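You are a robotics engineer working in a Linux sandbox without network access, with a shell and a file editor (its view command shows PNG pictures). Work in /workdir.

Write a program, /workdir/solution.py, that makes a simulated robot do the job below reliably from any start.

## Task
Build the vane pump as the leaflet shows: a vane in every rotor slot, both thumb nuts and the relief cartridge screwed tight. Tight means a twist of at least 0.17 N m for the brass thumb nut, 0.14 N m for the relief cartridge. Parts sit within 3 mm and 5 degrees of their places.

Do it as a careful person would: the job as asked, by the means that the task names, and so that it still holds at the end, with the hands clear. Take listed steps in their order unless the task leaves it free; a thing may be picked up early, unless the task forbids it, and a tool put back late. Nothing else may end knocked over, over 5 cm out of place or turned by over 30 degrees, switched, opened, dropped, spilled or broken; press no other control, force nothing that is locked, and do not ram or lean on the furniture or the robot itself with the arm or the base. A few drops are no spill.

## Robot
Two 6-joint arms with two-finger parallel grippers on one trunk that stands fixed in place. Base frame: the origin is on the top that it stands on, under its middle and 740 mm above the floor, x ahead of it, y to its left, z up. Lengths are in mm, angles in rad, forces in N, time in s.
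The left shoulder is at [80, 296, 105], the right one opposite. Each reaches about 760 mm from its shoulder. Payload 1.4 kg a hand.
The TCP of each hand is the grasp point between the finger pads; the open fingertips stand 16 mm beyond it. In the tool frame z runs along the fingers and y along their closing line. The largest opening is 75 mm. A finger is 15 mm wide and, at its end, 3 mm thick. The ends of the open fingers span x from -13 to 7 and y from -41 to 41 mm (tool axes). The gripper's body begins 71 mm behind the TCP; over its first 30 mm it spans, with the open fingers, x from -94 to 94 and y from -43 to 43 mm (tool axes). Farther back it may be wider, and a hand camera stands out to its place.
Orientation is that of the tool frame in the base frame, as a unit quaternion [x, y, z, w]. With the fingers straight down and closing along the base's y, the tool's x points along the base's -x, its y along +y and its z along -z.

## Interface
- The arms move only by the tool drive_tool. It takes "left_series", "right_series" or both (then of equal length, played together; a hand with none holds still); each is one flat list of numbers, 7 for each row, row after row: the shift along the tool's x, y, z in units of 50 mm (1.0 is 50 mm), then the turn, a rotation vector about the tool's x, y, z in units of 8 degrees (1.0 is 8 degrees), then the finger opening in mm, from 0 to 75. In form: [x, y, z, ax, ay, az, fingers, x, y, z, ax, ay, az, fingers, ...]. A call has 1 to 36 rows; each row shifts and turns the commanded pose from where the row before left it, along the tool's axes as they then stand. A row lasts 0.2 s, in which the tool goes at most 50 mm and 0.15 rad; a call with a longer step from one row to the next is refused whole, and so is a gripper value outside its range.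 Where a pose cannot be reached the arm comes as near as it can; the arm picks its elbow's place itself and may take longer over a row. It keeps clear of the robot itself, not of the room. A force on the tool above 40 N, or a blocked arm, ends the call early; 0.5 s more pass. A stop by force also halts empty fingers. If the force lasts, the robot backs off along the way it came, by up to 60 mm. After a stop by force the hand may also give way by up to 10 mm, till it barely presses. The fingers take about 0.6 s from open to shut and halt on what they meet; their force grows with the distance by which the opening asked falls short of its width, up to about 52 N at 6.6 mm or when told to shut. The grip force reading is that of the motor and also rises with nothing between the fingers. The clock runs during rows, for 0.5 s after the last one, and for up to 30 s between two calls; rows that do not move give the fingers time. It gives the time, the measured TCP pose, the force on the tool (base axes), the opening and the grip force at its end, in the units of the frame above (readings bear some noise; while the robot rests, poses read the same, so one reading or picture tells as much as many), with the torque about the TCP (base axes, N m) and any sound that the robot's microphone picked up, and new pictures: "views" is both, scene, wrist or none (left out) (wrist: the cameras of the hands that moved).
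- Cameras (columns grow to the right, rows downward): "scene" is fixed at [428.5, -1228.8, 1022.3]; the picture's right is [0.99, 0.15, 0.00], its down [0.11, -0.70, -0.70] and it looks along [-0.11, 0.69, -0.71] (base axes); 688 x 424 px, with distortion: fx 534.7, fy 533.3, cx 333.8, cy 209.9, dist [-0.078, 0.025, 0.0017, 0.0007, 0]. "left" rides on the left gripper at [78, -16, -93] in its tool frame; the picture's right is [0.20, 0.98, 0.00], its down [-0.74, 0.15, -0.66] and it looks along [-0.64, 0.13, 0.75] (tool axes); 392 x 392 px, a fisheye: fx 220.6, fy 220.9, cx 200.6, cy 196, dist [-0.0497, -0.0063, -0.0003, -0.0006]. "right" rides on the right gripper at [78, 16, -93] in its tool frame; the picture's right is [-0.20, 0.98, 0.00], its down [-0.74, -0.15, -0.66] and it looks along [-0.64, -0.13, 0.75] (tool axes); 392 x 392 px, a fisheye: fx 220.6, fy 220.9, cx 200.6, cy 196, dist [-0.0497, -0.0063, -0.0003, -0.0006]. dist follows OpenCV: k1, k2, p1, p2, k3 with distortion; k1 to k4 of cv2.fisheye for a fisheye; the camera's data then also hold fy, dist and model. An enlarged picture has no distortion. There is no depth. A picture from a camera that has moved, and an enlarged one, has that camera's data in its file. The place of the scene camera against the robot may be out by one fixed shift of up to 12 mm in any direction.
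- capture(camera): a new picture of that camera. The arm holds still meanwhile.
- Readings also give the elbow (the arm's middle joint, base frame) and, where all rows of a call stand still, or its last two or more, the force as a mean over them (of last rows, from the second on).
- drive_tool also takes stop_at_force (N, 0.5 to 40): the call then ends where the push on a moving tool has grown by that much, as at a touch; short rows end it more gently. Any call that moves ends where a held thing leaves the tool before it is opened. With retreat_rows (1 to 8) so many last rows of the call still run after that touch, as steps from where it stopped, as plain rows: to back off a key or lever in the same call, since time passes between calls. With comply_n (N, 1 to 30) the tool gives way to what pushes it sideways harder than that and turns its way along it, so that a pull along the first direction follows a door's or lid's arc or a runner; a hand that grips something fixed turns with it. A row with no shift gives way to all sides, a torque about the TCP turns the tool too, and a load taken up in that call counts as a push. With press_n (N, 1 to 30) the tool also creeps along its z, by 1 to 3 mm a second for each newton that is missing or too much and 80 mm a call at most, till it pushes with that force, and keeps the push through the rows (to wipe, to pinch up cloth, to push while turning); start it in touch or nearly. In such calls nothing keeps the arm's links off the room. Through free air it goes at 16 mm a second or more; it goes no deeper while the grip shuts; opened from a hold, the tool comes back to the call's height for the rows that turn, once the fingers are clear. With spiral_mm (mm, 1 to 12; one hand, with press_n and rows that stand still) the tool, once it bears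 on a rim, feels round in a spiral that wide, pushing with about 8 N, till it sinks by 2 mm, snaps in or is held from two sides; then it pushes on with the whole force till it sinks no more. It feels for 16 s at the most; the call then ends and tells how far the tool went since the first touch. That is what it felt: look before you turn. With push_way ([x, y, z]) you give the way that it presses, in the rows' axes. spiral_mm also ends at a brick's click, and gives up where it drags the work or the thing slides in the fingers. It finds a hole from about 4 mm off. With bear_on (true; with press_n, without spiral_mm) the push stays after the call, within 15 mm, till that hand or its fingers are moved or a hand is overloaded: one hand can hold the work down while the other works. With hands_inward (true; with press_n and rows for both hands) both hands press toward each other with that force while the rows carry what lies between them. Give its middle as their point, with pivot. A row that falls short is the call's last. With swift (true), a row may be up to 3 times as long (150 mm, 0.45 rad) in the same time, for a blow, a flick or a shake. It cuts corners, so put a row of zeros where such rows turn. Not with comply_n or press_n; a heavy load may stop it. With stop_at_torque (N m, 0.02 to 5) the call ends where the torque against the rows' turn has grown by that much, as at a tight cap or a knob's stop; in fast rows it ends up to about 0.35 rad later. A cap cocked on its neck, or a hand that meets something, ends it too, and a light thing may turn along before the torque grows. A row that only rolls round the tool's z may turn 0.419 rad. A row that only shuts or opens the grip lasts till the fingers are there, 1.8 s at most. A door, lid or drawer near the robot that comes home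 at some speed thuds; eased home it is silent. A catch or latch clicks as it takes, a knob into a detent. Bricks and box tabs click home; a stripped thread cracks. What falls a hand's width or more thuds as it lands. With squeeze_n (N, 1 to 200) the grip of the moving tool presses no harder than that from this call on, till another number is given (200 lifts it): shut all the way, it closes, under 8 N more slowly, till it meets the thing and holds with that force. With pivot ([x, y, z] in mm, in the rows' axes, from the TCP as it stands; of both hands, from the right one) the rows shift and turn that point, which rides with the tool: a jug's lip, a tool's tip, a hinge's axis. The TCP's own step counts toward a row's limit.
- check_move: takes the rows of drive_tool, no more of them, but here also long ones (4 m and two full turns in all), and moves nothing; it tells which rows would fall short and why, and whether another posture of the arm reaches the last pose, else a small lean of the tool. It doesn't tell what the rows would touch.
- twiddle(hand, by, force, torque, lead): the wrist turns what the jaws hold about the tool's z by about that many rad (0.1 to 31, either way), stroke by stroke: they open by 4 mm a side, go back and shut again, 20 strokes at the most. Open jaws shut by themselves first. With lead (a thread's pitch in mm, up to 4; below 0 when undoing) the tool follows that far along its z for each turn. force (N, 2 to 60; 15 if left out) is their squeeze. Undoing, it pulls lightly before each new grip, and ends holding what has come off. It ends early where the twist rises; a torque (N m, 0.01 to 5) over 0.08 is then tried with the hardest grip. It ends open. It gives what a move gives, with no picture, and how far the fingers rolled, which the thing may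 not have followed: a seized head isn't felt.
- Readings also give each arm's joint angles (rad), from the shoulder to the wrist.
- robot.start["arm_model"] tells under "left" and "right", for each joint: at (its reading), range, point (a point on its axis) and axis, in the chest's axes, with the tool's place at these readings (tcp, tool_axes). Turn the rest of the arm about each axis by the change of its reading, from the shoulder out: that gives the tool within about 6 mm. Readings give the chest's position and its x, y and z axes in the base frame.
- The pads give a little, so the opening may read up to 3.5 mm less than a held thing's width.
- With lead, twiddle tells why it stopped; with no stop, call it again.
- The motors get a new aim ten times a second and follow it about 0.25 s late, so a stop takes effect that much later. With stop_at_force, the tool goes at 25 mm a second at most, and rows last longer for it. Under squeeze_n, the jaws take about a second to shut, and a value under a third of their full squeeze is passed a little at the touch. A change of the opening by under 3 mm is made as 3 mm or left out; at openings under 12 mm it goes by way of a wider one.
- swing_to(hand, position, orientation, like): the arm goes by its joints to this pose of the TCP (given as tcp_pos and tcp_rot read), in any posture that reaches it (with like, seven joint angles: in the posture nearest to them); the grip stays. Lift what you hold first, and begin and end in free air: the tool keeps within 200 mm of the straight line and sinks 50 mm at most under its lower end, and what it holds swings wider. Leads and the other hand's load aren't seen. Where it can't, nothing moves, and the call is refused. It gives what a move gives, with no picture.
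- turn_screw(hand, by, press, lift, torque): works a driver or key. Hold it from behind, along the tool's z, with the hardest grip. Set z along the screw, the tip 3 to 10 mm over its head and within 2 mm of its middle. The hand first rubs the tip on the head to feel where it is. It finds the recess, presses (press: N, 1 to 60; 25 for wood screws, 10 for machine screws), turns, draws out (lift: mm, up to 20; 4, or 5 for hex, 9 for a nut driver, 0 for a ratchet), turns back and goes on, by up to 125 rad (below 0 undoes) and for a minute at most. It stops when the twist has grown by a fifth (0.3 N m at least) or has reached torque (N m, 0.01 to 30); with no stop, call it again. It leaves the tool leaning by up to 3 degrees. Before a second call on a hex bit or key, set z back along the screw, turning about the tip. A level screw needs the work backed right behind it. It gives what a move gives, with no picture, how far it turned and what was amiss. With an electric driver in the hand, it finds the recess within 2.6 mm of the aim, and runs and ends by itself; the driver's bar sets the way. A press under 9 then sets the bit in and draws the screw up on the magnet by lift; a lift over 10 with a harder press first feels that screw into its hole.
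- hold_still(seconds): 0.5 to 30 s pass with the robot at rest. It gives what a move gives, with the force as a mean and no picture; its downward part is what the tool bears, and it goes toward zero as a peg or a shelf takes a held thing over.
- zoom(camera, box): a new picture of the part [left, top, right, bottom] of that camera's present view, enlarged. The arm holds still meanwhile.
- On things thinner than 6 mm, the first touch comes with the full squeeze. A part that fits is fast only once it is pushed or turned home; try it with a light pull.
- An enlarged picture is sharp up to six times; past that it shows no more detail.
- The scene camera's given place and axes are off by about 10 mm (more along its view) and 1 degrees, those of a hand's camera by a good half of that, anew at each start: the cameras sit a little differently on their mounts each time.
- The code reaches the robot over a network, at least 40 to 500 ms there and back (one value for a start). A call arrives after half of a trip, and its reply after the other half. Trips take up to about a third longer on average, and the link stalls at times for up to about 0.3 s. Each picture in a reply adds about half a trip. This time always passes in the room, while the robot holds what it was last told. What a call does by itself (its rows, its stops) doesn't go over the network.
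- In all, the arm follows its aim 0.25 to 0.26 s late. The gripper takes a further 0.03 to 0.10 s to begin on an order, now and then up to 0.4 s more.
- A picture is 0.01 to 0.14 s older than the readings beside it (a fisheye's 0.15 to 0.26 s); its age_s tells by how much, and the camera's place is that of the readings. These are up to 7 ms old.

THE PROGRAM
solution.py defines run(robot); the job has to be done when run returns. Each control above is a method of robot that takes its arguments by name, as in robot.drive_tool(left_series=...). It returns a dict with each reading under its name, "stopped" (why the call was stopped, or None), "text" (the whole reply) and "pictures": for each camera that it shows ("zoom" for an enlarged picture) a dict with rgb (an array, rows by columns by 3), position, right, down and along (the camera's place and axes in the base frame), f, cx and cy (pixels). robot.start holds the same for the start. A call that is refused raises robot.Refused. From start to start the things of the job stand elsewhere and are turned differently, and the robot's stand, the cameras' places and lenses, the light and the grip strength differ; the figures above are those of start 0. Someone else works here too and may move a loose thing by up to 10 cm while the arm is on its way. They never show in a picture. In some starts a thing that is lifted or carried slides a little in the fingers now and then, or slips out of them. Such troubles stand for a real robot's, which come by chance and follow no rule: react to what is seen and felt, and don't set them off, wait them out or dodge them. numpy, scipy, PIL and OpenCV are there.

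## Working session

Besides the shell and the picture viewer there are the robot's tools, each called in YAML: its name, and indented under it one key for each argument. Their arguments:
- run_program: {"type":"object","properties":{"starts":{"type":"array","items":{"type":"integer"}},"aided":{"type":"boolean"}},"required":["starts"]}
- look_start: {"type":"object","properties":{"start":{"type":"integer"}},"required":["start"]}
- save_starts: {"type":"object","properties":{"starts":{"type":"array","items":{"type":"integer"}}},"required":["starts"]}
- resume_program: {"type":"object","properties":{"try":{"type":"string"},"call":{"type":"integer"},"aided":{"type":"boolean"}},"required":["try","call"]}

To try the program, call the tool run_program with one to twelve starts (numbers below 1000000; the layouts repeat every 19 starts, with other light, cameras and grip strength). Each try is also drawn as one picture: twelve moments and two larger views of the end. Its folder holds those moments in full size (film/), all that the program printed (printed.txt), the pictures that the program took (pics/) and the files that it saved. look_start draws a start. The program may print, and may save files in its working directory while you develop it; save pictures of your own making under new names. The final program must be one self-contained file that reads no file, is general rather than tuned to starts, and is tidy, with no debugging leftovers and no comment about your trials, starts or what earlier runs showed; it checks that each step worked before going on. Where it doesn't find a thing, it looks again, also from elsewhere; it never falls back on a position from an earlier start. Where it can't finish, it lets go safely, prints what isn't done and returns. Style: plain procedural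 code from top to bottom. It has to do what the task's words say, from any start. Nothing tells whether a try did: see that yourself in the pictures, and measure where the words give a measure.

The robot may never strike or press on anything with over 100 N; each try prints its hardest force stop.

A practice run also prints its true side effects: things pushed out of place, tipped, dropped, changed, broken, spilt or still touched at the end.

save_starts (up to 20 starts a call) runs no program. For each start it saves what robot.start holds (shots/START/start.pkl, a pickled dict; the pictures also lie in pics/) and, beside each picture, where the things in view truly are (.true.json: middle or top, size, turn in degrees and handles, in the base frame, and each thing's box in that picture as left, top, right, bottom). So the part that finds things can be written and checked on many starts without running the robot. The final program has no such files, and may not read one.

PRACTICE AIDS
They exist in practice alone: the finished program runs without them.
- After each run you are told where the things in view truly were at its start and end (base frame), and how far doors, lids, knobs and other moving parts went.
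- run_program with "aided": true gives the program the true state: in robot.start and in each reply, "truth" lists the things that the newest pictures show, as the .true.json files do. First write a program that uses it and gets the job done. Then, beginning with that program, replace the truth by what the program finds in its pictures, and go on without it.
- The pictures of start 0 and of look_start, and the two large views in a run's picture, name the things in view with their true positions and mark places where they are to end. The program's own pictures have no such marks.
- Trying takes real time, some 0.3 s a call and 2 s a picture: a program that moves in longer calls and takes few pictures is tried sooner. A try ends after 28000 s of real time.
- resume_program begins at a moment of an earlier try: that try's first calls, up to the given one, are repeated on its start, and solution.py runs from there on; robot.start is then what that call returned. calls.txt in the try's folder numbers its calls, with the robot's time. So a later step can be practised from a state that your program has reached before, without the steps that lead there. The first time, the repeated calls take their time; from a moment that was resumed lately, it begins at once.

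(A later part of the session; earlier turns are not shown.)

run_program:
  starts: [173,181,179,198,180,171,174,182,168,169,170,167]

```text
start 173: the program ran to its end; ended at 1776 s after 1332 calls; force stops 0; side effects: none; picture: runs/045_start173/film.png
truly, at the start (base frame, mm): bronze port plate middle [125.0, -64.0, 4.0], turned 153.0 degrees; cam ring middle [433.0, -156.0, 12.0], turned -148.0 degrees; slotted rotor middle [369.0, -14.0, 12.0], turned 106.0 degrees; pump vane middle [139.0, -426.0, 16.0], turned 33.0 degrees; pump vane middle [161.0, -460.0, 16.0], turned 33.0 degrees; pump vane middle [182.0, -493.0, 16.0], turned 33.0 degrees; pump vane middle [204.0, -527.0, 16.0], turned 33.0 degrees; pump vane middle [173.0, -404.0, 16.0], turned 33.0 degrees; pump vane middle [194.0, -438.0, 16.0], turned 33.0 degrees; pump vane middle [216.0, -472.0, 16.0], turned 33.0 degrees; pump vane middle [238.0, -505.0, 16.0], turned 33.0 degrees; clear pump cover middle [364.0, 178.0, 6.0], turned 66.0 degrees; brass thumb nut middle [98.0, -175.0, 7.0], turned 14.0 degrees; brass thumb nut middle [328.0, -386.0, 7.0], turned -163.0 degrees; relief cartridge middle [223.0, -640.0, 13.0], turned -35.0 degrees; vane holder middle [188.0, -466.0, 6.0], turned -57.0 degrees
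truly, at the end (base frame, mm): bronze port plate middle [295.0, -160.0, 48.0], turned -90.0 degrees; cam ring middle [295.0, -160.0, 64.0], turned -90.0 degrees; slotted rotor middle [295.0, -160.0, 64.0], turned 90.0 degrees; pump vane middle [309.0, -161.0, 64.0], turned 180.0 degrees; pump vane middle [278.0, -160.0, 64.0], turned 180.0 degrees; pump vane middle [283.0, -149.0, 64.0], turned 134.0 degrees; pump vane middle [294.0, -176.0, 64.0], turned -90.0 degrees; pump vane middle [282.0, -173.0, 64.0], turned 43.0 degrees; pump vane middle [305.0, -171.0, 64.0], turned -45.0 degrees; pump vane middle [294.0, -146.0, 64.0], turned 90.0 degrees; pump vane middle [305.0, -150.0, 64.0], turned 45.0 degrees; clear pump cover middle [295.0, -159.0, 82.0], turned 90.0 degrees; brass thumb nut middle [295.0, -200.0, 95.0], turned 129.0 degrees; brass thumb nut middle [295.0, -120.0, 95.0], turned -9.0 degrees; relief cartridge middle [295.0, -252.0, 39.0], turned -89.0 degrees; vane holder middle [190.0, -469.0, 6.0], turned -57.0 degrees
Trouble: the thumb nut is not where it was.
The pump is built.

start 181: the program ran to its end; ended at 1621 s after 1125 calls; force stops 0; side effects: none; picture: runs/045_start181/film.png
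truly, at the start (base frame, mm): bronze port plate middle [75.0, -147.0, 4.0], turned -45.0 degrees; cam ring middle [391.0, 36.0, 12.0], turned 84.0 degrees; slotted rotor middle [215.0, -37.0, 12.0], turned -40.0 degrees; pump vane middle [171.0, -388.0, 16.0], turned 1.0 degrees; pump vane middle [172.0, -428.0, 16.0], turned 1.0 degrees; pump vane middle [173.0, -468.0, 16.0], turned 1.0 degrees; pump vane middle [174.0, -508.0, 16.0], turned 1.0 degrees; pump vane middle [211.0, -387.0, 16.0], turned 1.0 degrees; pump vane middle [212.0, -427.0, 16.0], turned 1.0 degrees; pump vane middle [213.0, -467.0, 16.0], turned 1.0 degrees; pump vane middle [214.0, -507.0, 16.0], turned 1.0 degrees; clear pump cover middle [464.0, 144.0, 6.0], turned -6.0 degrees; brass thumb nut middle [400.0, -154.0, 7.0], turned -50.0 degrees; brass thumb nut middle [400.0, -308.0, 7.0], turned 10.0 degrees; relief cartridge middle [468.0, -449.0, 13.0], turned 56.0 degrees; vane holder middle [193.0, -447.0, 6.0], turned -89.0 degrees
truly, at the end (base frame, mm): bronze port plate middle [295.0, -160.0, 48.0], turned -90.0 degrees; cam ring middle [295.0, -160.0, 64.0], turned 90.0 degrees; slotted rotor middle [295.0, -160.0, 64.0], turned -2.0 degrees; pump vane middle [294.0, -176.0, 64.0], turned 89.0 degrees; pump vane middle [305.0, -150.0, 64.0], turned 45.0 degrees; pump vane middle [295.0, -145.0, 64.0], turned 89.0 degrees; pump vane middle [305.0, -171.0, 64.0], turned -45.0 degrees; pump vane middle [310.0, -161.0, 64.0], turned 0.0 degrees; pump vane middle [278.0, -160.0, 64.0], turned 0.0 degrees; pump vane middle [284.0, -149.0, 64.0], turned -46.0 degrees; pump vane middle [283.0, -171.0, 64.0], turned 44.0 degrees; clear pump cover middle [295.0, -160.0, 82.0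], turned 90.0 degrees; brass thumb nut middle [295.0, -200.0, 95.0], turned -8.0 degrees; brass thumb nut middle [295.0, -120.0, 95.0], turned -146.0 degrees; relief cartridge middle [295.0, -252.0, 39.0], turned -87.0 degrees; vane holder middle [192.0, -448.0, 6.0], turned -88.0 degrees
The pump is built.

start 179: the program ran to its end; ended at 1606 s after 1214 calls; force stops 0; side effects: none; picture: runs/045_start179/film.png
truly, at the start (base frame, mm): bronze port plate middle [241.0, -266.0, 4.0], turned -114.0 degrees; cam ring middle [422.0, -19.0, 12.0], turned 36.0 degrees; slotted rotor middle [87.0, 124.0, 12.0], turned 128.0 degrees; pump vane middle [433.0, -247.0, 16.0], turned 53.0 degrees; pump vane middle [465.0, -271.0, 16.0], turned 53.0 degrees; pump vane middle [497.0, -295.0, 16.0], turned 53.0 degrees; pump vane middle [529.0, -319.0, 16.0], turned 53.0 degrees; pump vane middle [457.0, -215.0, 16.0], turned 53.0 degrees; pump vane middle [489.0, -239.0, 16.0], turned 53.0 degrees; pump vane middle [521.0, -263.0, 16.0], turned 53.0 degrees; pump vane middle [553.0, -287.0, 16.0], turned 53.0 degrees; clear pump cover middle [201.0, 19.0, 6.0], turned 25.0 degrees; brass thumb nut middle [316.0, -455.0, 7.0], turned -163.0 degrees; brass thumb nut middle [402.0, -300.0, 7.0], turned -160.0 degrees; relief cartridge middle [706.0, -328.0, 13.0], turned -133.0 degrees; vane holder middle [493.0, -267.0, 6.0], turned -37.0 degrees
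truly, at the end (base frame, mm): bronze port plate middle [321.0, -117.0, 48.0], turned 135.0 degrees; cam ring middle [321.0, -117.0, 64.0], turned -45.0 degrees; slotted rotor middle [322.0, -117.0, 64.0], turned 45.0 degrees; pump vane middle [321.0, -133.0, 64.0], turned 90.0 degrees; pump vane middle [310.0, -128.0, 64.0], turned 45.0 degrees; pump vane middle [337.0, -117.0, 64.0], turned -1.0 degrees; pump vane middle [332.0, -128.0, 64.0], turned -45.0 degrees; pump vane middle [333.0, -106.0, 64.0], turned 45.0 degrees; clear pump cover middle [321.0, -117.0, 82.0], turned -45.0 degrees; brass thumb nut middle [293.0, -88.0, 95.0], turned 9.0 degrees; brass thumb nut middle [350.0, -145.0, 95.0], turned -37.0 degrees; relief cartridge middle [387.0, -182.0, 39.0], turned -88.0 degrees; vane holder middle [496.0, -268.0, 6.0], turned -37.0 degrees; cartridge holder middle [629.0, -325.0, 9.0], turned -45.0 degrees
Trouble: the relief cartridge does not sit in the fingers as it should.
The pump is built.

start 198: the program ran to its end; ended at 2587 s after 1628 calls; force stops 0; side effects: none; picture: runs/045_start198/film.png
truly, at the start (base frame, mm): bronze port plate middle [241.0, -266.0, 4.0], turned -114.0 degrees; cam ring middle [422.0, -19.0, 12.0], turned 36.0 degrees; slotted rotor middle [87.0, 124.0, 12.0], turned 128.0 degrees; pump vane middle [433.0, -247.0, 16.0], turned 53.0 degrees; pump vane middle [465.0, -271.0, 16.0], turned 53.0 degrees; pump vane middle [497.0, -295.0, 16.0], turned 53.0 degrees; pump vane middle [529.0, -319.0, 16.0], turned 53.0 degrees; pump vane middle [457.0, -215.0, 16.0], turned 53.0 degrees; pump vane middle [489.0, -239.0, 16.0], turned 53.0 degrees; pump vane middle [521.0, -263.0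, 16.0], turned 53.0 degrees; pump vane middle [553.0, -287.0, 16.0], turned 53.0 degrees; clear pump cover middle [201.0, 19.0, 6.0], turned 25.0 degrees; brass thumb nut middle [316.0, -455.0, 7.0], turned -163.0 degrees; brass thumb nut middle [402.0, -300.0, 7.0], turned -160.0 degrees; relief cartridge middle [706.0, -328.0, 13.0], turned -133.0 degrees; vane holder middle [493.0, -267.0, 6.0], turned -37.0 degrees
truly, at the end (base frame, mm): bronze port plate middle [322.0, -117.0, 48.0], turned 135.0 degrees; cam ring middle [322.0, -117.0, 64.0], turned -45.0 degrees; slotted rotor middle [322.0, -117.0, 64.0], turned 45.0 degrees; pump vane middle [321.0, -102.0, 64.0], turned 90.0 degrees; pump vane middle [322.0, -134.0, 64.0], turned 91.0 degrees; pump vane middle [336.0, -117.0, 64.0], turned 0.0 degrees; pump vane middle [332.0, -106.0, 64.0], turned 45.0 degrees; clear pump cover middle [322.0, -117.0, 82.0], turned -45.0 degrees; brass thumb nut middle [350.0, -145.0, 95.0], turned -33.0 degrees; relief cartridge middle [387.0, -182.0, 39.0], turned -81.0 degrees; vane holder middle [494.0, -267.0, 6.0], turned -37.0 degrees; cartridge holder middle [629.0, -325.0, 9.0], turned -45.0 degrees
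Trouble: the vane does not go into its place.
Trouble: the vane does not go into a pocket.
Trouble: the vane does not go into a pocket.
Trouble: the relief cartridge does not sit in the fingers as it should.
The pump is built.

start 180: the program ran to its end; ended at 2217 s after 1470 calls; force stops 0; side effects: none; picture: runs/045_start180/film.png
truly, at the start (base frame, mm): bronze port plate middle [282.0, 169.0, 4.0], turned 113.0 degrees; cam ring middle [432.0, -95.0, 12.0], turned 47.0 degrees; slotted rotor middle [126.0, -46.0, 12.0], turned -75.0 degrees; pump vane middle [178.0, -232.0, 16.0], turned 14.0 degrees; pump vane middle [188.0, -271.0, 16.0], turned 14.0 degrees; pump vane middle [197.0, -309.0, 16.0], turned 14.0 degrees; pump vane middle [207.0, -348.0, 16.0], turned 14.0 degrees; pump vane middle [217.0, -222.0, 16.0], turned 14.0 degrees; pump vane middle [226.0, -261.0, 16.0], turned 14.0 degrees; pump vane middle [236.0, -300.0, 16.0], turned 14.0 degrees; pump vane middle [245.0, -339.0, 16.0], turned 14.0 degrees; clear pump cover middle [237.0, 323.0, 6.0], turned 28.0 degrees; brass thumb nut middle [451.0, -455.0, 7.0], turned 3.0 degrees; relief cartridge middle [326.0, -256.0, 13.0], turned -27.0 degrees; cartridge holder middle [365.0, -425.0, 9.0], turned -90.0 degrees; vane holder middle [212.0, -285.0, 6.0], turned -76.0 degrees
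truly, at the end (base frame, mm): bronze port plate middle [295.0, -60.0, 48.0], turned 90.0 degrees; cam ring middle [295.0, -60.0, 64.0], turned 91.0 degrees; slotted rotor middle [295.0, -60.0, 64.0], turned -92.0 degrees; clear pump cover middle [295.0, -60.0, 82.0], turned -90.0 degrees; brass thumb nut middle [295.0, -100.0, 95.0], turned 141.0 degrees; brass thumb nut middle [295.0, -20.0, 95.0], turned -96.0 degrees; relief cartridge middle [295.0, -152.0, 39.0], turned -66.0 degrees; vane holder middle [215.0, -285.0, 6.0], turned -76.0 degrees; cartridge holder middle [365.0, -425.0, 9.0], turned -90.0 degrees
Trouble: the rotor is not where it was.
The pump is built.

start 171: the program ran to its end; ended at 1742 s after 1474 calls; force stops 0; side effects: none; picture: runs/045_start171/film.png
truly, at the start (base frame, mm): bronze port plate middle [174.0, -200.0, 4.0], turned 32.0 degrees; cam ring middle [303.0, -33.0, 12.0], turned -36.0 degrees; slotted rotor middle [215.0, 68.0, 12.0], turned 0.0 degrees; pump vane middle [450.0, -363.0, 16.0], turned 39.0 degrees; pump vane middle [475.0, -394.0, 16.0], turned 39.0 degrees; pump vane middle [501.0, -425.0, 16.0], turned 39.0 degrees; pump vane middle [526.0, -456.0, 16.0], turned 39.0 degrees; pump vane middle [481.0, -338.0, 16.0], turned 39.0 degrees; pump vane middle [506.0, -368.0, 16.0], turned 39.0 degrees; pump vane middle [532.0, -399.0, 16.0], turned 39.0 degrees; pump vane middle [557.0, -430.0, 16.0], turned 39.0 degrees; clear pump cover middle [147.0, 201.0, 6.0], turned -100.0 degrees; brass thumb nut middle [519.0, -596.0, 7.0], turned 36.0 degrees; brass thumb nut middle [356.0, -396.0, 7.0], turned -148.0 degrees; relief cartridge middle [539.0, -308.0, 13.0], turned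 73.0 degrees; leaflet middle [694.0, 227.0, 133.0], turned 135.0 degrees
truly, at the end (base frame, mm): bronze port plate middle [322.0, -188.0, 48.0], turned -45.0 degrees; cam ring middle [322.0, -188.0, 64.0], turned -46.0 degrees; slotted rotor middle [321.0, -187.0, 64.0], turned -46.0 degrees; pump vane middle [305.0, -188.0, 64.0], turned 0.0 degrees; pump vane middle [310.0, -176.0, 64.0], turned -45.0 degrees; pump vane middle [310.0, -199.0, 64.0], turned 45.0 degrees; pump vane middle [332.0, -198.0, 64.0], turned 136.0 degrees; pump vane middle [321.0, -172.0, 64.0], turned 90.0 degrees; pump vane middle [321.0, -204.0, 64.0], turned 90.0 degrees; pump vane middle [336.0, -188.0, 64.0], turned -1.0 degrees; pump vane middle [332.0, -177.0, 64.0], turned 45.0 degrees; clear pump cover middle [321.0, -187.0, 82.0], turned -45.0 degrees; brass thumb nut middle [350.0, -216.0, 95.0], turned 165.0 degrees; brass thumb nut middle [293.0, -159.0, 95.0], turned -23.0 degrees; relief cartridge middle [387.0, -252.0, 39.0], turned -83.0 degrees; vane holder middle [506.0, -399.0, 6.0], turned -50.0 degrees
Trouble: the left hand is far from where it was sent.
The pump is built.

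start 174: the program ran to its end; ended at 1715 s after 1106 calls; force stops 0; side effects: none; picture: runs/045_start174/film.png
truly, at the start (base frame, mm): bronze port plate middle [208.0, -247.0, 4.0], turned 46.0 degrees; cam ring middle [240.0, -3.0, 12.0], turned -50.0 degrees; slotted rotor middle [180.0, -85.0, 12.0], turned -17.0 degrees; pump vane middle [471.0, -388.0, 16.0], turned 24.0 degrees; pump vane middle [488.0, -425.0, 16.0], turned 24.0 degrees; pump vane middle [504.0, -461.0, 16.0], turned 24.0 degrees; pump vane middle [520.0, -498.0, 16.0], turned 24.0 degrees; pump vane middle [508.0, -372.0, 16.0], turned 24.0 degrees; pump vane middle [524.0, -409.0, 16.0], turned 24.0 degrees; pump vane middle [541.0, -445.0, 16.0], turned 24.0 degrees; pump vane middle [557.0, -482.0, 16.0], turned 24.0 degrees; clear pump cover middle [76.0, 95.0, 6.0], turned 48.0 degrees; brass thumb nut middle [451.0, -310.0, 7.0], turned 122.0 degrees; brass thumb nut middle [685.0, -285.0, 7.0], turned -46.0 degrees; relief cartridge middle [590.0, -335.0, 13.0], turned -152.0 degrees; leaflet middle [504.0, 4.0, 133.0], turned -48.0 degrees
truly, at the end (base frame, mm): bronze port plate middle [322.0, -187.0, 48.0], turned -45.0 degrees; cam ring middle [322.0, -188.0, 64.0], turned 135.0 degrees; slotted rotor middle [321.0, -187.0, 64.0], turned -45.0 degrees; pump vane middle [332.0, -198.0, 64.0], turned -46.0 degrees; pump vane middle [321.0, -203.0, 64.0], turned 90.0 degrees; pump vane middle [304.0, -187.0, 64.0], turned 0.0 degrees; pump vane middle [310.0, -198.0, 64.0], turned 47.0 degrees; pump vane middle [321.0, -172.0, 64.0], turned 90.0 degrees; pump vane middle [311.0, -177.0, 64.0], turned -46.0 degrees; pump vane middle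 [331.0, -177.0, 64.0], turned 44.0 degrees; pump vane middle [336.0, -188.0, 64.0], turned 1.0 degrees; clear pump cover middle [321.0, -187.0, 82.0], turned 135.0 degrees; brass thumb nut middle [293.0, -159.0, 95.0], turned -120.0 degrees; brass thumb nut middle [350.0, -216.0, 95.0], turned 76.0 degrees; relief cartridge middle [387.0, -252.0, 39.0], turned -163.0 degrees; vane holder middle [514.0, -435.0, 6.0], turned -66.0 degrees
The pump is built.

start 182: the program ran to its end; ended at 1998 s after 1256 calls; force stops 0; side effects: none; picture: runs/045_start182/film.png
truly, at the start (base frame, mm): bronze port plate middle [534.0, 279.0, 4.0], turned -139.0 degrees; cam ring middle [473.0, 77.0, 12.0], turned 38.0 degrees; slotted rotor middle [331.0, 306.0, 12.0], turned -43.0 degrees; pump vane middle [223.0, 102.0, 16.0], turned -75.0 degrees; pump vane middle [185.0, 91.0, 16.0], turned -75.0 degrees; pump vane middle [146.0, 81.0, 16.0], turned -75.0 degrees; pump vane middle [107.0, 71.0, 16.0], turned -75.0 degrees; pump vane middle [195.0, 53.0, 16.0], turned -75.0 degrees; pump vane middle [156.0, 43.0, 16.0], turned -75.0 degrees; pump vane middle [118.0, 32.0, 16.0], turned -75.0 degrees; clear pump cover middle [565.0, 444.0, 6.0], turned 73.0 degrees; brass thumb nut middle [52.0, 94.0, 7.0], turned -25.0 degrees; brass thumb nut middle [375.0, -91.0, 7.0], turned 33.0 degrees; relief cartridge middle [30.0, -91.0, 13.0], turned 65.0 degrees; cartridge holder middle [170.0, -134.0, 9.0], turned -135.0 degrees; vane holder middle [170.0, 67.0, 6.0], turned -165.0 degrees
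truly, at the end (base frame, mm): bronze port plate middle [378.0, 174.0, 48.0], turned -135.0 degrees; cam ring middle [378.0, 173.0, 64.0], turned -135.0 degrees; slotted rotor middle [378.0, 174.0, 64.0], turned -45.0 degrees; clear pump cover middle [378.0, 173.0, 82.0], turned 45.0 degrees; brass thumb nut middle [407.0, 202.0, 95.0], turned 172.0 degrees; brass thumb nut middle [350.0, 145.0, 95.0], turned 31.0 degrees; relief cartridge middle [313.0, 108.0, 39.0], turned -133.0 degrees; cartridge holder middle [170.0, -134.0, 9.0], turned -135.0 degrees; vane holder middle [170.0, 67.0, 6.0], turned -165.0 degrees
The pump is built.

start 168: the program ran to its end; ended at 1257 s after 1158 calls; force stops 0; side effects: none; picture: runs/045_start168/film.png
truly, at the start (base frame, mm): bronze port plate middle [212.0, 244.0, 4.0], turned -89.0 degrees; cam ring middle [521.0, 364.0, 12.0], turned -61.0 degrees; slotted rotor middle [446.0, 126.0, 12.0], turned -36.0 degrees; pump vane middle [178.0, 89.0, 16.0], turned -38.0 degrees; pump vane middle [154.0, 57.0, 16.0], turned -38.0 degrees; pump vane middle [129.0, 26.0, 16.0], turned -38.0 degrees; pump vane middle [104.0, -6.0, 16.0], turned -38.0 degrees; pump vane middle [210.0, 64.0, 16.0], turned -38.0 degrees; pump vane middle [185.0, 33.0, 16.0], turned -38.0 degrees; pump vane middle [160.0, 1.0, 16.0], turned -38.0 degrees; pump vane middle [136.0, -30.0, 16.0], turned -38.0 degrees; clear pump cover middle [758.0, 373.0, 6.0], turned 31.0 degrees; brass thumb nut middle [92.0, 155.0, 7.0], turned 38.0 degrees; brass thumb nut middle [335.0, -151.0, 7.0], turned -146.0 degrees; relief cartridge middle [416.0, 48.0, 13.0], turned -26.0 degrees; cartridge holder middle [170.0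, -134.0, 9.0], turned -135.0 degrees
truly, at the end (base frame, mm): bronze port plate middle [378.0, 173.0, 48.0], turned -135.0 degrees; cam ring middle [378.0, 174.0, 64.0], turned 45.0 degrees; slotted rotor middle [378.0, 174.0, 64.0], turned -45.0 degrees; pump vane middle [177.0, 90.0, 16.0], turned -37.0 degrees; pump vane middle [104.0, -6.0, 16.0], turned -37.0 degrees; pump vane middle [209.0, 65.0, 16.0], turned -37.0 degrees; pump vane middle [184.0, 33.0, 16.0], turned -37.0 degrees; pump vane middle [136.0, -31.0, 16.0], turned -37.0 degrees; clear pump cover middle [758.0, 373.0, 6.0], turned 31.0 degrees; brass thumb nut middle [92.0, 155.0, 7.0], turned 38.0 degrees; brass thumb nut middle [335.0, -151.0, 7.0], turned -146.0 degrees; relief cartridge middle [416.0, 48.0, 13.0], turned -26.0 degrees; cartridge holder middle [170.0, -134.0, 9.0], turned -135.0 degrees; vane holder middle [156.0, 29.0, 6.0], turned -127.0 degrees
Trouble: the vane is not on its seat.
Trouble: the vane does not go into its place.
Trouble: the vane does not go into its place.
Trouble: the vane does not go into its place.
Trouble: the vane does not go into its place.
Trouble: the vane does not go into its place.
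Trouble: the vane does not go into its place.
Not done: vane 3, vane 4, vane 5, vane 6, vane 7, vane 8, cover, first thumb nut, second thumb nut, relief cartridge.

start 169: the program ran to its end; ended at 1020 s after 443 calls; force stops 0; side effects: none; picture: runs/045_start169/film.png
truly, at the start (base frame, mm): bronze port plate middle [183.0, -57.0, 4.0], turned -71.0 degrees; slotted rotor middle [209.0, 57.0, 12.0], turned 159.0 degrees; pump vane middle [266.0, -361.0, 16.0], turned 37.0 degrees; pump vane middle [290.0, -393.0, 16.0], turned 37.0 degrees; pump vane middle [314.0, -425.0, 16.0], turned 37.0 degrees; pump vane middle [338.0, -457.0, 16.0], turned 37.0 degrees; pump vane middle [298.0, -337.0, 16.0], turned 37.0 degrees; pump vane middle [322.0, -369.0, 16.0], turned 37.0 degrees; pump vane middle [346.0, -401.0, 16.0], turned 37.0 degrees; pump vane middle [370.0, -433.0, 16.0], turned 37.0 degrees; clear pump cover middle [381.0, -65.0, 6.0], turned 149.0 degrees; brass thumb nut middle [498.0, -277.0, 7.0], turned 12.0 degrees; brass thumb nut middle [589.0, -304.0, 7.0], turned 47.0 degrees; relief cartridge middle [235.0, -215.0, 13.0], turned -7.0 degrees; vane holder middle [318.0, -397.0, 6.0], turned -53.0 degrees; cartridge holder middle [629.0, -396.0, 9.0], turned -45.0 degrees
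truly, at the end (base frame, mm): bronze port plate middle [183.0, -57.0, 4.0], turned -71.0 degrees; cam ring middle [72.0, 104.0, 12.0], turned -58.0 degrees; slotted rotor middle [209.0, 57.0, 12.0], turned 159.0 degrees; pump vane middle [266.0, -361.0, 16.0], turned 37.0 degrees; pump vane middle [290.0, -393.0, 16.0], turned 37.0 degrees; pump vane middle [314.0, -425.0, 16.0], turned 37.0 degrees; pump vane middle [338.0, -457.0, 16.0], turned 37.0 degrees; pump vane middle [298.0, -337.0, 16.0], turned 37.0 degrees; pump vane middle [322.0, -369.0, 16.0], turned 37.0 degrees; pump vane middle [346.0, -401.0, 16.0], turned 37.0 degrees; pump vane middle [370.0, -433.0, 16.0], turned 37.0 degrees; clear pump cover middle [381.0, -65.0, 6.0], turned 149.0 degrees; brass thumb nut middle [498.0, -277.0, 7.0], turned 12.0 degrees; brass thumb nut middle [589.0, -304.0, 7.0], turned 47.0 degrees; relief cartridge middle [235.0, -215.0, 13.0], turned -7.0 degrees; vane holder middle [318.0, -397.0, 6.0], turned -53.0 degrees
Trouble: the port plate is nowhere to be seen.
Trouble: the port plate is nowhere to be seen.
Trouble: the port plate is nowhere to be seen.
Trouble: the port plate is nowhere to be seen.
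Trouble: the port plate is nowhere to be seen.
Trouble: the port plate is nowhere to be seen.
Trouble: the port plate is nowhere to be seen.
Not done: port plate, rotor, cam ring, vane 1, vane 2, vane 3, vane 4, vane 5, vane 6, vane 7, vane 8, cover, first thumb nut, second thumb nut, relief cartridge.

start 170: the program ran to its end; ended at 1650 s after 1079 calls; force stops 0; side effects: none; picture: runs/045_start170/film.png
truly, at the start (base frame, mm): bronze port plate middle [471.0, -158.0, 4.0], turned -82.0 degrees; cam ring middle [108.0, -44.0, 12.0], turned 63.0 degrees; slotted rotor middle [298.0, -45.0, 12.0], turned -13.0 degrees; pump vane middle [432.0, -397.0, 16.0], turned 43.0 degrees; pump vane middle [459.0, -427.0, 16.0], turned 43.0 degrees; pump vane middle [486.0, -456.0, 16.0], turned 43.0 degrees; pump vane middle [513.0, -485.0, 16.0], turned 43.0 degrees; pump vane middle [461.0, -370.0, 16.0], turned 43.0 degrees; pump vane middle [488.0, -399.0, 16.0], turned 43.0 degrees; pump vane middle [515.0, -429.0, 16.0], turned 43.0 degrees; pump vane middle [543.0, -458.0, 16.0], turned 43.0 degrees; clear pump cover middle [247.0, 171.0, 6.0], turned 15.0 degrees; brass thumb nut middle [416.0, -513.0, 7.0], turned 106.0 degrees; brass thumb nut middle [466.0, -290.0, 7.0], turned -153.0 degrees; relief cartridge middle [523.0, -327.0, 13.0], turned 119.0 degrees; leaflet middle [694.0, 227.0, 133.0], turned 135.0 degrees
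truly, at the end (base frame, mm): bronze port plate middle [321.0, -187.0, 48.0], turned 135.0 degrees; cam ring middle [321.0, -187.0, 64.0], turned 135.0 degrees; slotted rotor middle [322.0, -188.0, 64.0], turned -46.0 degrees; pump vane middle [303.0, -188.0, 64.0], turned 0.0 degrees; pump vane middle [310.0, -177.0, 64.0], turned -45.0 degrees; pump vane middle [322.0, -172.0, 64.0], turned 91.0 degrees; pump vane middle [332.0, -199.0, 64.0], turned 135.0 degrees; pump vane middle [310.0, -199.0, 64.0], turned 45.0 degrees; pump vane middle [332.0, -177.0, 64.0], turned 44.0 degrees; pump vane middle [336.0, -188.0, 64.0], turned -2.0 degrees; pump vane middle [321.0, -204.0, 64.0], turned -90.0 degrees; clear pump cover middle [322.0, -187.0, 82.0], turned -45.0 degrees; brass thumb nut middle [350.0, -216.0, 95.0], turned -122.0 degrees; brass thumb nut middle [293.0, -159.0, 95.0], turned -33.0 degrees; relief cartridge middle [387.0, -252.0, 39.0], turned -157.0 degrees; vane holder middle [489.0, -429.0, 6.0], turned -47.0 degrees
The pump is built.

start 167: the program ran to its end; ended at 1840 s after 1438 calls; force stops 0; side effects: none; picture: runs/045_start167/film.png
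truly, at the start (base frame, mm): bronze port plate middle [444.0, -88.0, 4.0], turned -123.0 degrees; cam ring middle [125.0, -76.0, 12.0], turned 103.0 degrees; slotted rotor middle [331.0, 46.0, 12.0], turned -118.0 degrees; pump vane middle [454.0, -337.0, 16.0], turned 55.0 degrees; pump vane middle [487.0, -360.0, 16.0], turned 55.0 degrees; pump vane middle [519.0, -383.0, 16.0], turned 55.0 degrees; pump vane middle [477.0, -305.0, 16.0], turned 55.0 degrees; pump vane middle [510.0, -327.0, 16.0], turned 55.0 degrees; pump vane middle [542.0, -350.0, 16.0], turned 55.0 degrees; pump vane middle [575.0, -373.0, 16.0], turned 55.0 degrees; clear pump cover middle [197.0, 231.0, 6.0], turned -151.0 degrees; brass thumb nut middle [405.0, -384.0, 7.0], turned 118.0 degrees; brass thumb nut middle [659.0, -389.0, 7.0], turned -109.0 degrees; relief cartridge middle [441.0, -239.0, 13.0], turned -129.0 degrees; vane holder middle [514.0, -355.0, 6.0], turned -35.0 degrees; cartridge holder middle [629.0, -325.0, 9.0], turned -45.0 degrees
truly, at the end (base frame, mm): bronze port plate middle [322.0, -117.0, 48.0], turned 135.0 degrees; cam ring middle [322.0, -117.0, 64.0], turned 135.0 degrees; slotted rotor middle [322.0, -117.0, 64.0], turned -135.0 degrees; pump vane middle [334.0, -130.0, 64.0], turned 134.0 degrees; pump vane middle [321.0, -133.0, 64.0], turned 90.0 degrees; pump vane middle [305.0, -117.0, 64.0], turned -179.0 degrees; pump vane middle [308.0, -103.0, 64.0], turned -45.0 degrees; clear pump cover middle [321.0, -117.0, 82.0], turned -45.0 degrees; brass thumb nut middle [293.0, -88.0, 95.0], turned -97.0 degrees; brass thumb nut middle [350.0, -145.0, 95.0], turned 55.0 degrees; relief cartridge middle [387.0, -182.0, 39.0], turned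 114.0 degrees; vane holder middle [517.0, -356.0, 6.0], turned -35.0 degrees; cartridge holder middle [629.0, -325.0, 9.0], turned -45.0 degrees
Trouble: the relief cartridge is not where it was.
The pump is built.
```

```bash
cd /workdir; ls runs | tail -15; cat runs/045_start169/log.txt | head -150
```

```text
043_start163
043_start164
044_start6
045_start167
045_start168
045_start169
045_start170
045_start171
045_start173
045_start174
045_start179
045_start180
045_start181
045_start182
045_start198
   0.0 CHECKPOINT s0 call 0
   0.0 STEP 0 ready_arms []
  16.2 CHECKPOINT s1 call 14
  16.2 STEP 1 look_round []
  22.6 pumps [('0.30', 585, array([ 316., -165.,  -22.]), -45), ('0.11', 507, array([ 604., -319.,    4.]), 132), ('0.40', 1951, array([ 328., -181.,    8.]), -45), ('0.18', 940, array([530.,  30.,  -0.]), -45), ('0.40', 1959, array([ 321., -187.,   15.]), -45)]
  22.6 leafs [('0.37', 850, array([490., -26., -25.]), -44), ('0.39', 804, array([496., -41.,  23.]), -45), ('0.61', 2423, array([492., -44.,  22.]), -44)]
  35.1 #4 pump r f455 score 0.53 len 4139 [ 3.97  7.14  6.94  1.53 -1.18 -0.52]
  42.4 #5 pump r f446 score 0.49 len 5188 [-1.16 -0.78  0.42 -0.19  0.07  0.55]
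  51.8 #6 pump r f471 score 0.58 len 5048 [ 1.55 -0.43 -1.17 -0.02 -0.5  -0.46]
  56.5 #7 pump r f459 score 0.50 len 5774 [ 0.86 -0.71  1.26 -0.2   0.37  0.53]
  62.0 #8 pump r f373 score 0.56 len 4615 [-2.23 -1.64  0.16 -0.23  0.53  0.2 ]
  73.7 #9 pump r f453 score 0.52 len 5438 [ 0.95 -1.01 -0.02 -0.21 -0.26 -0.19]
  80.3 #10 leaflet r f206 score 0.59 len 1342 [ 1.92 -2.95  3.23 -0.13  0.64 -0.35]
  84.8 #11 wide r f206 score 0.00 len 0 [0. 0. 0. 0. 0. 0.]
  87.9 #12 wide r f206 score 0.00 len 0 [0. 0. 0. 0. 0. 0.]
  91.2 #13 wide r f206 score 0.00 len 0 [0. 0. 0. 0. 0. 0.]
  98.6 #14 wide r f206 score 0.00 len 0 [0. 0. 0. 0. 0. 0.]
 101.9 #15 wide r f206 score 0.00 len 0 [0. 0. 0. 0. 0. 0.]
 104.9 #16 wide r f206 score 0.00 len 0 [0. 0. 0. 0. 0. 0.]
 108.0 #17 wide r f206 score 0.00 len 0 [0. 0. 0. 0. 0. 0.]
 115.8 #18 wide r f206 score 0.00 len 0 [0. 0. 0. 0. 0. 0.]
 125.3 #19 pump l f490 score 0.45 len 3682 [-11.07  18.26  -9.89  -0.32   3.26   0.11]
 131.6 #20 pump l f480 score 0.45 len 5195 [-1.66  2.79 -2.03  0.41  0.74  0.65]
 141.5 #21 pump l f485 score 0.40 len 5194 [-2.75 -0.55 -0.09  0.1   0.75 -0.29]
 146.1 #22 pump l f455 score 0.47 len 4600 [-0.07 -2.23 -0.43 -0.29  0.45 -0.06]
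 151.5 #23 pump l f451 score 0.42 len 5536 [-2.91  2.47 -1.57  0.53  0.38  0.2 ]
 163.1 #24 pump l f459 score 0.39 len 5052 [-3.67 -0.19 -1.04  0.1   0.9  -0.19]
 174.1 #25 wide l f206 score 0.00 len 0 [0. 0. 0. 0. 0. 0.]
 177.2 #26 wide l f206 score 0.00 len 0 [0. 0. 0. 0. 0. 0.]
 180.3 #27 wide l f206 score 0.00 len 0 [0. 0. 0. 0. 0. 0.]
 187.8 #28 wide l f206 score 0.00 len 0 [0. 0. 0. 0. 0. 0.]
 191.1 #29 wide l f206 score 0.00 len 0 [0. 0. 0. 0. 0. 0.]
 194.2 #30 wide l f206 score 0.00 len 0 [0. 0. 0. 0. 0. 0.]
 197.3 #31 wide l f206 score 0.00 len 0 [0. 0. 0. 0. 0. 0.]
 204.7 #32 wide l f206 score 0.00 len 0 [0. 0. 0. 0. 0. 0.]
 204.7 CHECKPOINT s2 call 82
 204.7 STEP 2 stack ['port plate', 44.0]
 209.1 #33 wide r f206 score 0.00 len 0 [0. 0. 0. 0. 0. 0.]
 212.2 #34 wide r f206 score 0.00 len 0 [0. 0. 0. 0. 0. 0.]
 215.3 #35 wide r f206 score 0.00 len 0 [0. 0. 0. 0. 0. 0.]
 223.0 #36 wide r f206 score 0.00 len 0 [0. 0. 0. 0. 0. 0.]
 226.6 #37 wide r f206 score 0.00 len 0 [0. 0. 0. 0. 0. 0.]
 229.6 #38 wide r f206 score 0.00 len 0 [0. 0. 0. 0. 0. 0.]
 232.7 #39 wide r f206 score 0.00 len 0 [0. 0. 0. 0. 0. 0.]
 240.1 #40 wide r f206 score 0.00 len 0 [0. 0. 0. 0. 0. 0.]
 244.6 #41 wide l f206 score 0.00 len 0 [0. 0. 0. 0. 0. 0.]
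 247.7 #42 wide l f206 score 0.00 len 0 [0. 0. 0. 0. 0. 0.]
 250.8 #43 wide l f206 score 0.00 len 0 [0. 0. 0. 0. 0. 0.]
 258.3 #44 wide l f206 score 0.00 len 0 [0. 0. 0. 0. 0. 0.]
 261.6 #45 wide l f206 score 0.00 len 0 [0. 0. 0. 0. 0. 0.]
 264.6 #46 wide l f206 score 0.00 len 0 [0. 0. 0. 0. 0. 0.]
 267.8 #47 wide l f206 score 0.00 len 0 [0. 0. 0. 0. 0. 0.]
 275.6 #48 wide l f206 score 0.00 len 0 [0. 0. 0. 0. 0. 0.]
 287.6 #49 wide l f206 score 0.00 len 0 [0. 0. 0. 0. 0. 0.]
 305.0 #50 wide r f206 score 0.00 len 0 [0. 0. 0. 0. 0. 0.]
 309.9 #51 wide r f206 score 0.00 len 0 [0. 0. 0. 0. 0. 0.]
 309.9 TROUBLE the port plate is nowhere to be seen
 309.9     look_for:1915 < stack:2142 < attempt:2375
 324.3 #52 wide r f206 score 0.00 len 0 [0. 0. 0. 0. 0. 0.]
 327.4 #53 wide r f206 score 0.00 len 0 [0. 0. 0. 0. 0. 0.]
 330.6 #54 wide r f206 score 0.00 len 0 [0. 0. 0. 0. 0. 0.]
 338.4 #55 wide r f206 score 0.00 len 0 [0. 0. 0. 0. 0. 0.]
 341.7 #56 wide r f206 score 0.00 len 0 [0. 0. 0. 0. 0. 0.]
 344.9 #57 wide r f206 score 0.00 len 0 [0. 0. 0. 0. 0. 0.]
 348.0 #58 wide r f206 score 0.00 len 0 [0. 0. 0. 0. 0. 0.]
 355.4 #59 wide r f206 score 0.00 len 0 [0. 0. 0. 0. 0. 0.]
 359.9 #60 wide l f206 score 0.00 len 0 [0. 0. 0. 0. 0. 0.]
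 363.0 #61 wide l f206 score 0.00 len 0 [0. 0. 0. 0. 0. 0.]
 366.1 #62 wide l f206 score 0.00 len 0 [0. 0. 0. 0. 0. 0.]
 373.9 #63 wide l f206 score 0.00 len 0 [0. 0. 0. 0. 0. 0.]
 377.2 #64 wide l f206 score 0.00 len 0 [0. 0. 0. 0. 0. 0.]
 380.3 #65 wide l f206 score 0.00 len 0 [0. 0. 0. 0. 0. 0.]
 383.3 #66 wide l f206 score 0.00 len 0 [0. 0. 0. 0. 0. 0.]
 391.2 #67 wide l f206 score 0.00 len 0 [0. 0. 0. 0. 0. 0.]
 403.1 #68 wide l f206 score 0.00 len 0 [0. 0. 0. 0. 0. 0.]
 420.2 #69 wide r f206 score 0.00 len 0 [0. 0. 0. 0. 0. 0.]
 425.1 #70 wide r f206 score 0.00 len 0 [0. 0. 0. 0. 0. 0.]
 425.1 TROUBLE the port plate is nowhere to be seen
 425.1     look_for:1915 < stack:2142 < attempt:2375
 439.6 #71 wide r f206 score 0.00 len 0 [0. 0. 0. 0. 0. 0.]
 442.7 #72 wide r f206 score 0.00 len 0 [0. 0. 0. 0. 0. 0.]
 445.9 #73 wide r f206 score 0.00 len 0 [0. 0. 0. 0. 0. 0.]
 453.3 #74 wide r f206 score 0.00 len 0 [0. 0. 0. 0. 0. 0.]
 456.8 #75 wide r f206 score 0.00 len 0 [0. 0. 0. 0. 0. 0.]
 459.9 #76 wide r f206 score 0.00 len 0 [0. 0. 0. 0. 0. 0.]
 463.0 #77 wide r f206 score 0.00 len 0 [0. 0. 0. 0. 0. 0.]
 470.4 #78 wide r f206 score 0.00 len 0 [0. 0. 0. 0. 0. 0.]
 474.8 #79 wide l f206 score 0.00 len 0 [0. 0. 0. 0. 0. 0.]
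 478.1 #80 wide l f206 score 0.00 len 0 [0. 0. 0. 0. 0. 0.]
 481.2 #81 wide l f206 score 0.00 len 0 [0. 0. 0. 0. 0. 0.]
 488.6 #82 wide l f206 score 0.00 len 0 [0. 0. 0. 0. 0. 0.]
 492.0 #83 wide l f206 score 0.00 len 0 [0. 0. 0. 0. 0. 0.]
 495.1 #84 wide l f206 score 0.00 len 0 [0. 0. 0. 0. 0. 0.]
 498.1 #85 wide l f206 score 0.00 len 0 [0. 0. 0. 0. 0. 0.]
 498.1 #86 ? rotor l f1462 score 0.05 len 1506 [ 3.    5.04  3.9   0.51  0.68 15.85]
 498.1 #87 ? rotor l f1462 score 0.05 len 1684 [-0.09 10.84  1.07  0.16 -0.06 -5.03]
 506.3 #88 wide l f206 score 0.00 len 0 [0. 0. 0. 0. 0. 0.]
 518.2 #89 wide l f206 score 0.00 len 0 [0. 0. 0. 0. 0. 0.]
 536.2 #90 wide r f206 score 0.00 len 0 [0. 0. 0. 0. 0. 0.]
 541.1 #91 wide r f206 score 0.00 len 0 [0. 0. 0. 0. 0. 0.]
 541.1 TROUBLE the port plate is nowhere to be seen
 541.1     look_for:1915 < stack:2142 < attempt:2375
 555.5 #92 wide r f206 score 0.00 len 0 [0. 0. 0. 0. 0. 0.]
 558.6 #93 wide r f206 score 0.00 len 0 [0. 0. 0. 0. 0. 0.]
 561.8 #94 wide r f206 score 0.00 len 0 [0. 0. 0. 0. 0. 0.]
 569.1 #95 wide r f206 score 0.00 len 0 [0. 0. 0. 0. 0. 0.]
 572.4 #96 wide r f206 score 0.00 len 0 [0. 0. 0. 0. 0. 0.]
 575.5 #97 wide r f206 score 0.00 len 0 [0. 0. 0. 0. 0. 0.]
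 578.6 #98 wide r f206 score 0.00 len 0 [0. 0. 0. 0. 0. 0.]
 586.0 #99 wide r f206 score 0.00 len 0 [0. 0. 0. 0. 0. 0.]
 590.4 #100 wide l f206 score 0.00 len 0 [0. 0. 0. 0. 0. 0.]
 593.5 #101 wide l f206 score 0.00 len 0 [0. 0. 0. 0. 0. 0.]
 596.6 #102 wide l f206 score 0.00 len 0 [0. 0. 0. 0. 0. 0.]
 604.4 #103 wide l f206 score 0.00 len 0 [0. 0. 0. 0. 0. 0.]
 607.7 #104 wide l f206 score 0.00 len 0 [0. 0. 0. 0. 0. 0.]
 610.8 #105 wide l f206 score 0.00 len 0 [0. 0. 0. 0. 0. 0.]
 614.0 #106 wide l f206 score 0.00 len 0 [0. 0. 0. 0. 0. 0.]
 621.9 #107 wide l f206 score 0.00 len 0 [0. 0. 0. 0. 0. 0.]
 633.8 #108 wide l f206 score 0.00 len 0 [0. 0. 0. 0. 0. 0.]
 651.0 #109 wide r f206 score 0.00 len 0 [0. 0. 0. 0. 0. 0.]
 656.1 #110 wide r f206 score 0.00 len 0 [0. 0. 0. 0. 0. 0.]
 656.1 TROUBLE the port plate is nowhere to be seen
 656.1     look_for:1915 < stack:2142 < attempt:2375
 670.8 #111 wide r f206 score 0.00 len 0 [0. 0. 0. 0. 0. 0.]
 673.9 #112 wide r f206 score 0.00 len 0 [0. 0. 0. 0. 0. 0.]
 677.0 #113 wide r f206 score 0.00 len 0 [0. 0. 0. 0. 0. 0.]
 684.5 #114 wide r f206 score 0.00 len 0 [0. 0. 0. 0. 0. 0.]
 687.8 #115 wide r f206 score 0.00 len 0 [0. 0. 0. 0. 0. 0.]
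 690.9 #116 wide r f206 score 0.00 len 0 [0. 0. 0. 0. 0. 0.]
 694.0 #117 wide r f206 score 0.00 len 0 [0. 0. 0. 0. 0. 0.]
 701.4 #118 wide r f206 score 0.00 len 0 [0. 0. 0. 0. 0. 0.]
 705.9 #119 wide l f206 score 0.00 len 0 [0. 0. 0. 0. 0. 0.]
 709.0 #120 wide l f206 score 0.00 len 0 [0. 0. 0. 0. 0. 0.]
 712.1 #121 wide l f206 score 0.00 len 0 [0. 0. 0. 0. 0. 0.]
 719.5 #122 wide l f206 score 0.00 len 0 [0. 0. 0. 0. 0. 0.]
 722.9 #123 wide l f206 score 0.00 len 0 [0. 0. 0. 0. 0. 0.]
 726.1 #124 wide l f206 score 0.00 len 0 [0. 0. 0. 0. 0. 0.]
 729.2 #125 wide l f206 score 0.00 len 0 [0. 0. 0. 0. 0. 0.]
 737.0 #126 wide l f206 score 0.00 len 0 [0. 0. 0. 0. 0. 0.]
 749.1 #127 wide l f206 score 0.00 len 0 [0. 0. 0. 0. 0. 0.]
 766.5 #128 wide r f206 score 0.00 len 0 [0. 0. 0. 0. 0. 0.]
 771.5 #129 wide r f206 score 0.00 len 0 [0. 0. 0. 0. 0. 0.]
 771.5 TROUBLE the port plate is nowhere to be seen
 771.5     look_for:1915 < stack:2142 < attempt:2375
 786.3 #130 wide r f206 score 0.00 len 0 [0. 0. 0. 0. 0. 0.]
 789.5 #131 wide r f206 score 0.00 len 0 [0. 0. 0. 0. 0. 0.]
 792.6 #132 wide r f206 score 0.00 len 0 [0. 0. 0. 0. 0. 0.]
 800.1 #133 wide r f206 score 0.00 len 0 [0. 0. 0. 0. 0. 0.]
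 803.5 #134 wide r f206 score 0.00 len 0 [0. 0. 0. 0. 0. 0.]
 806.6 #135 wide r f206 score 0.00 len 0 [0. 0. 0. 0. 0. 0.]
```

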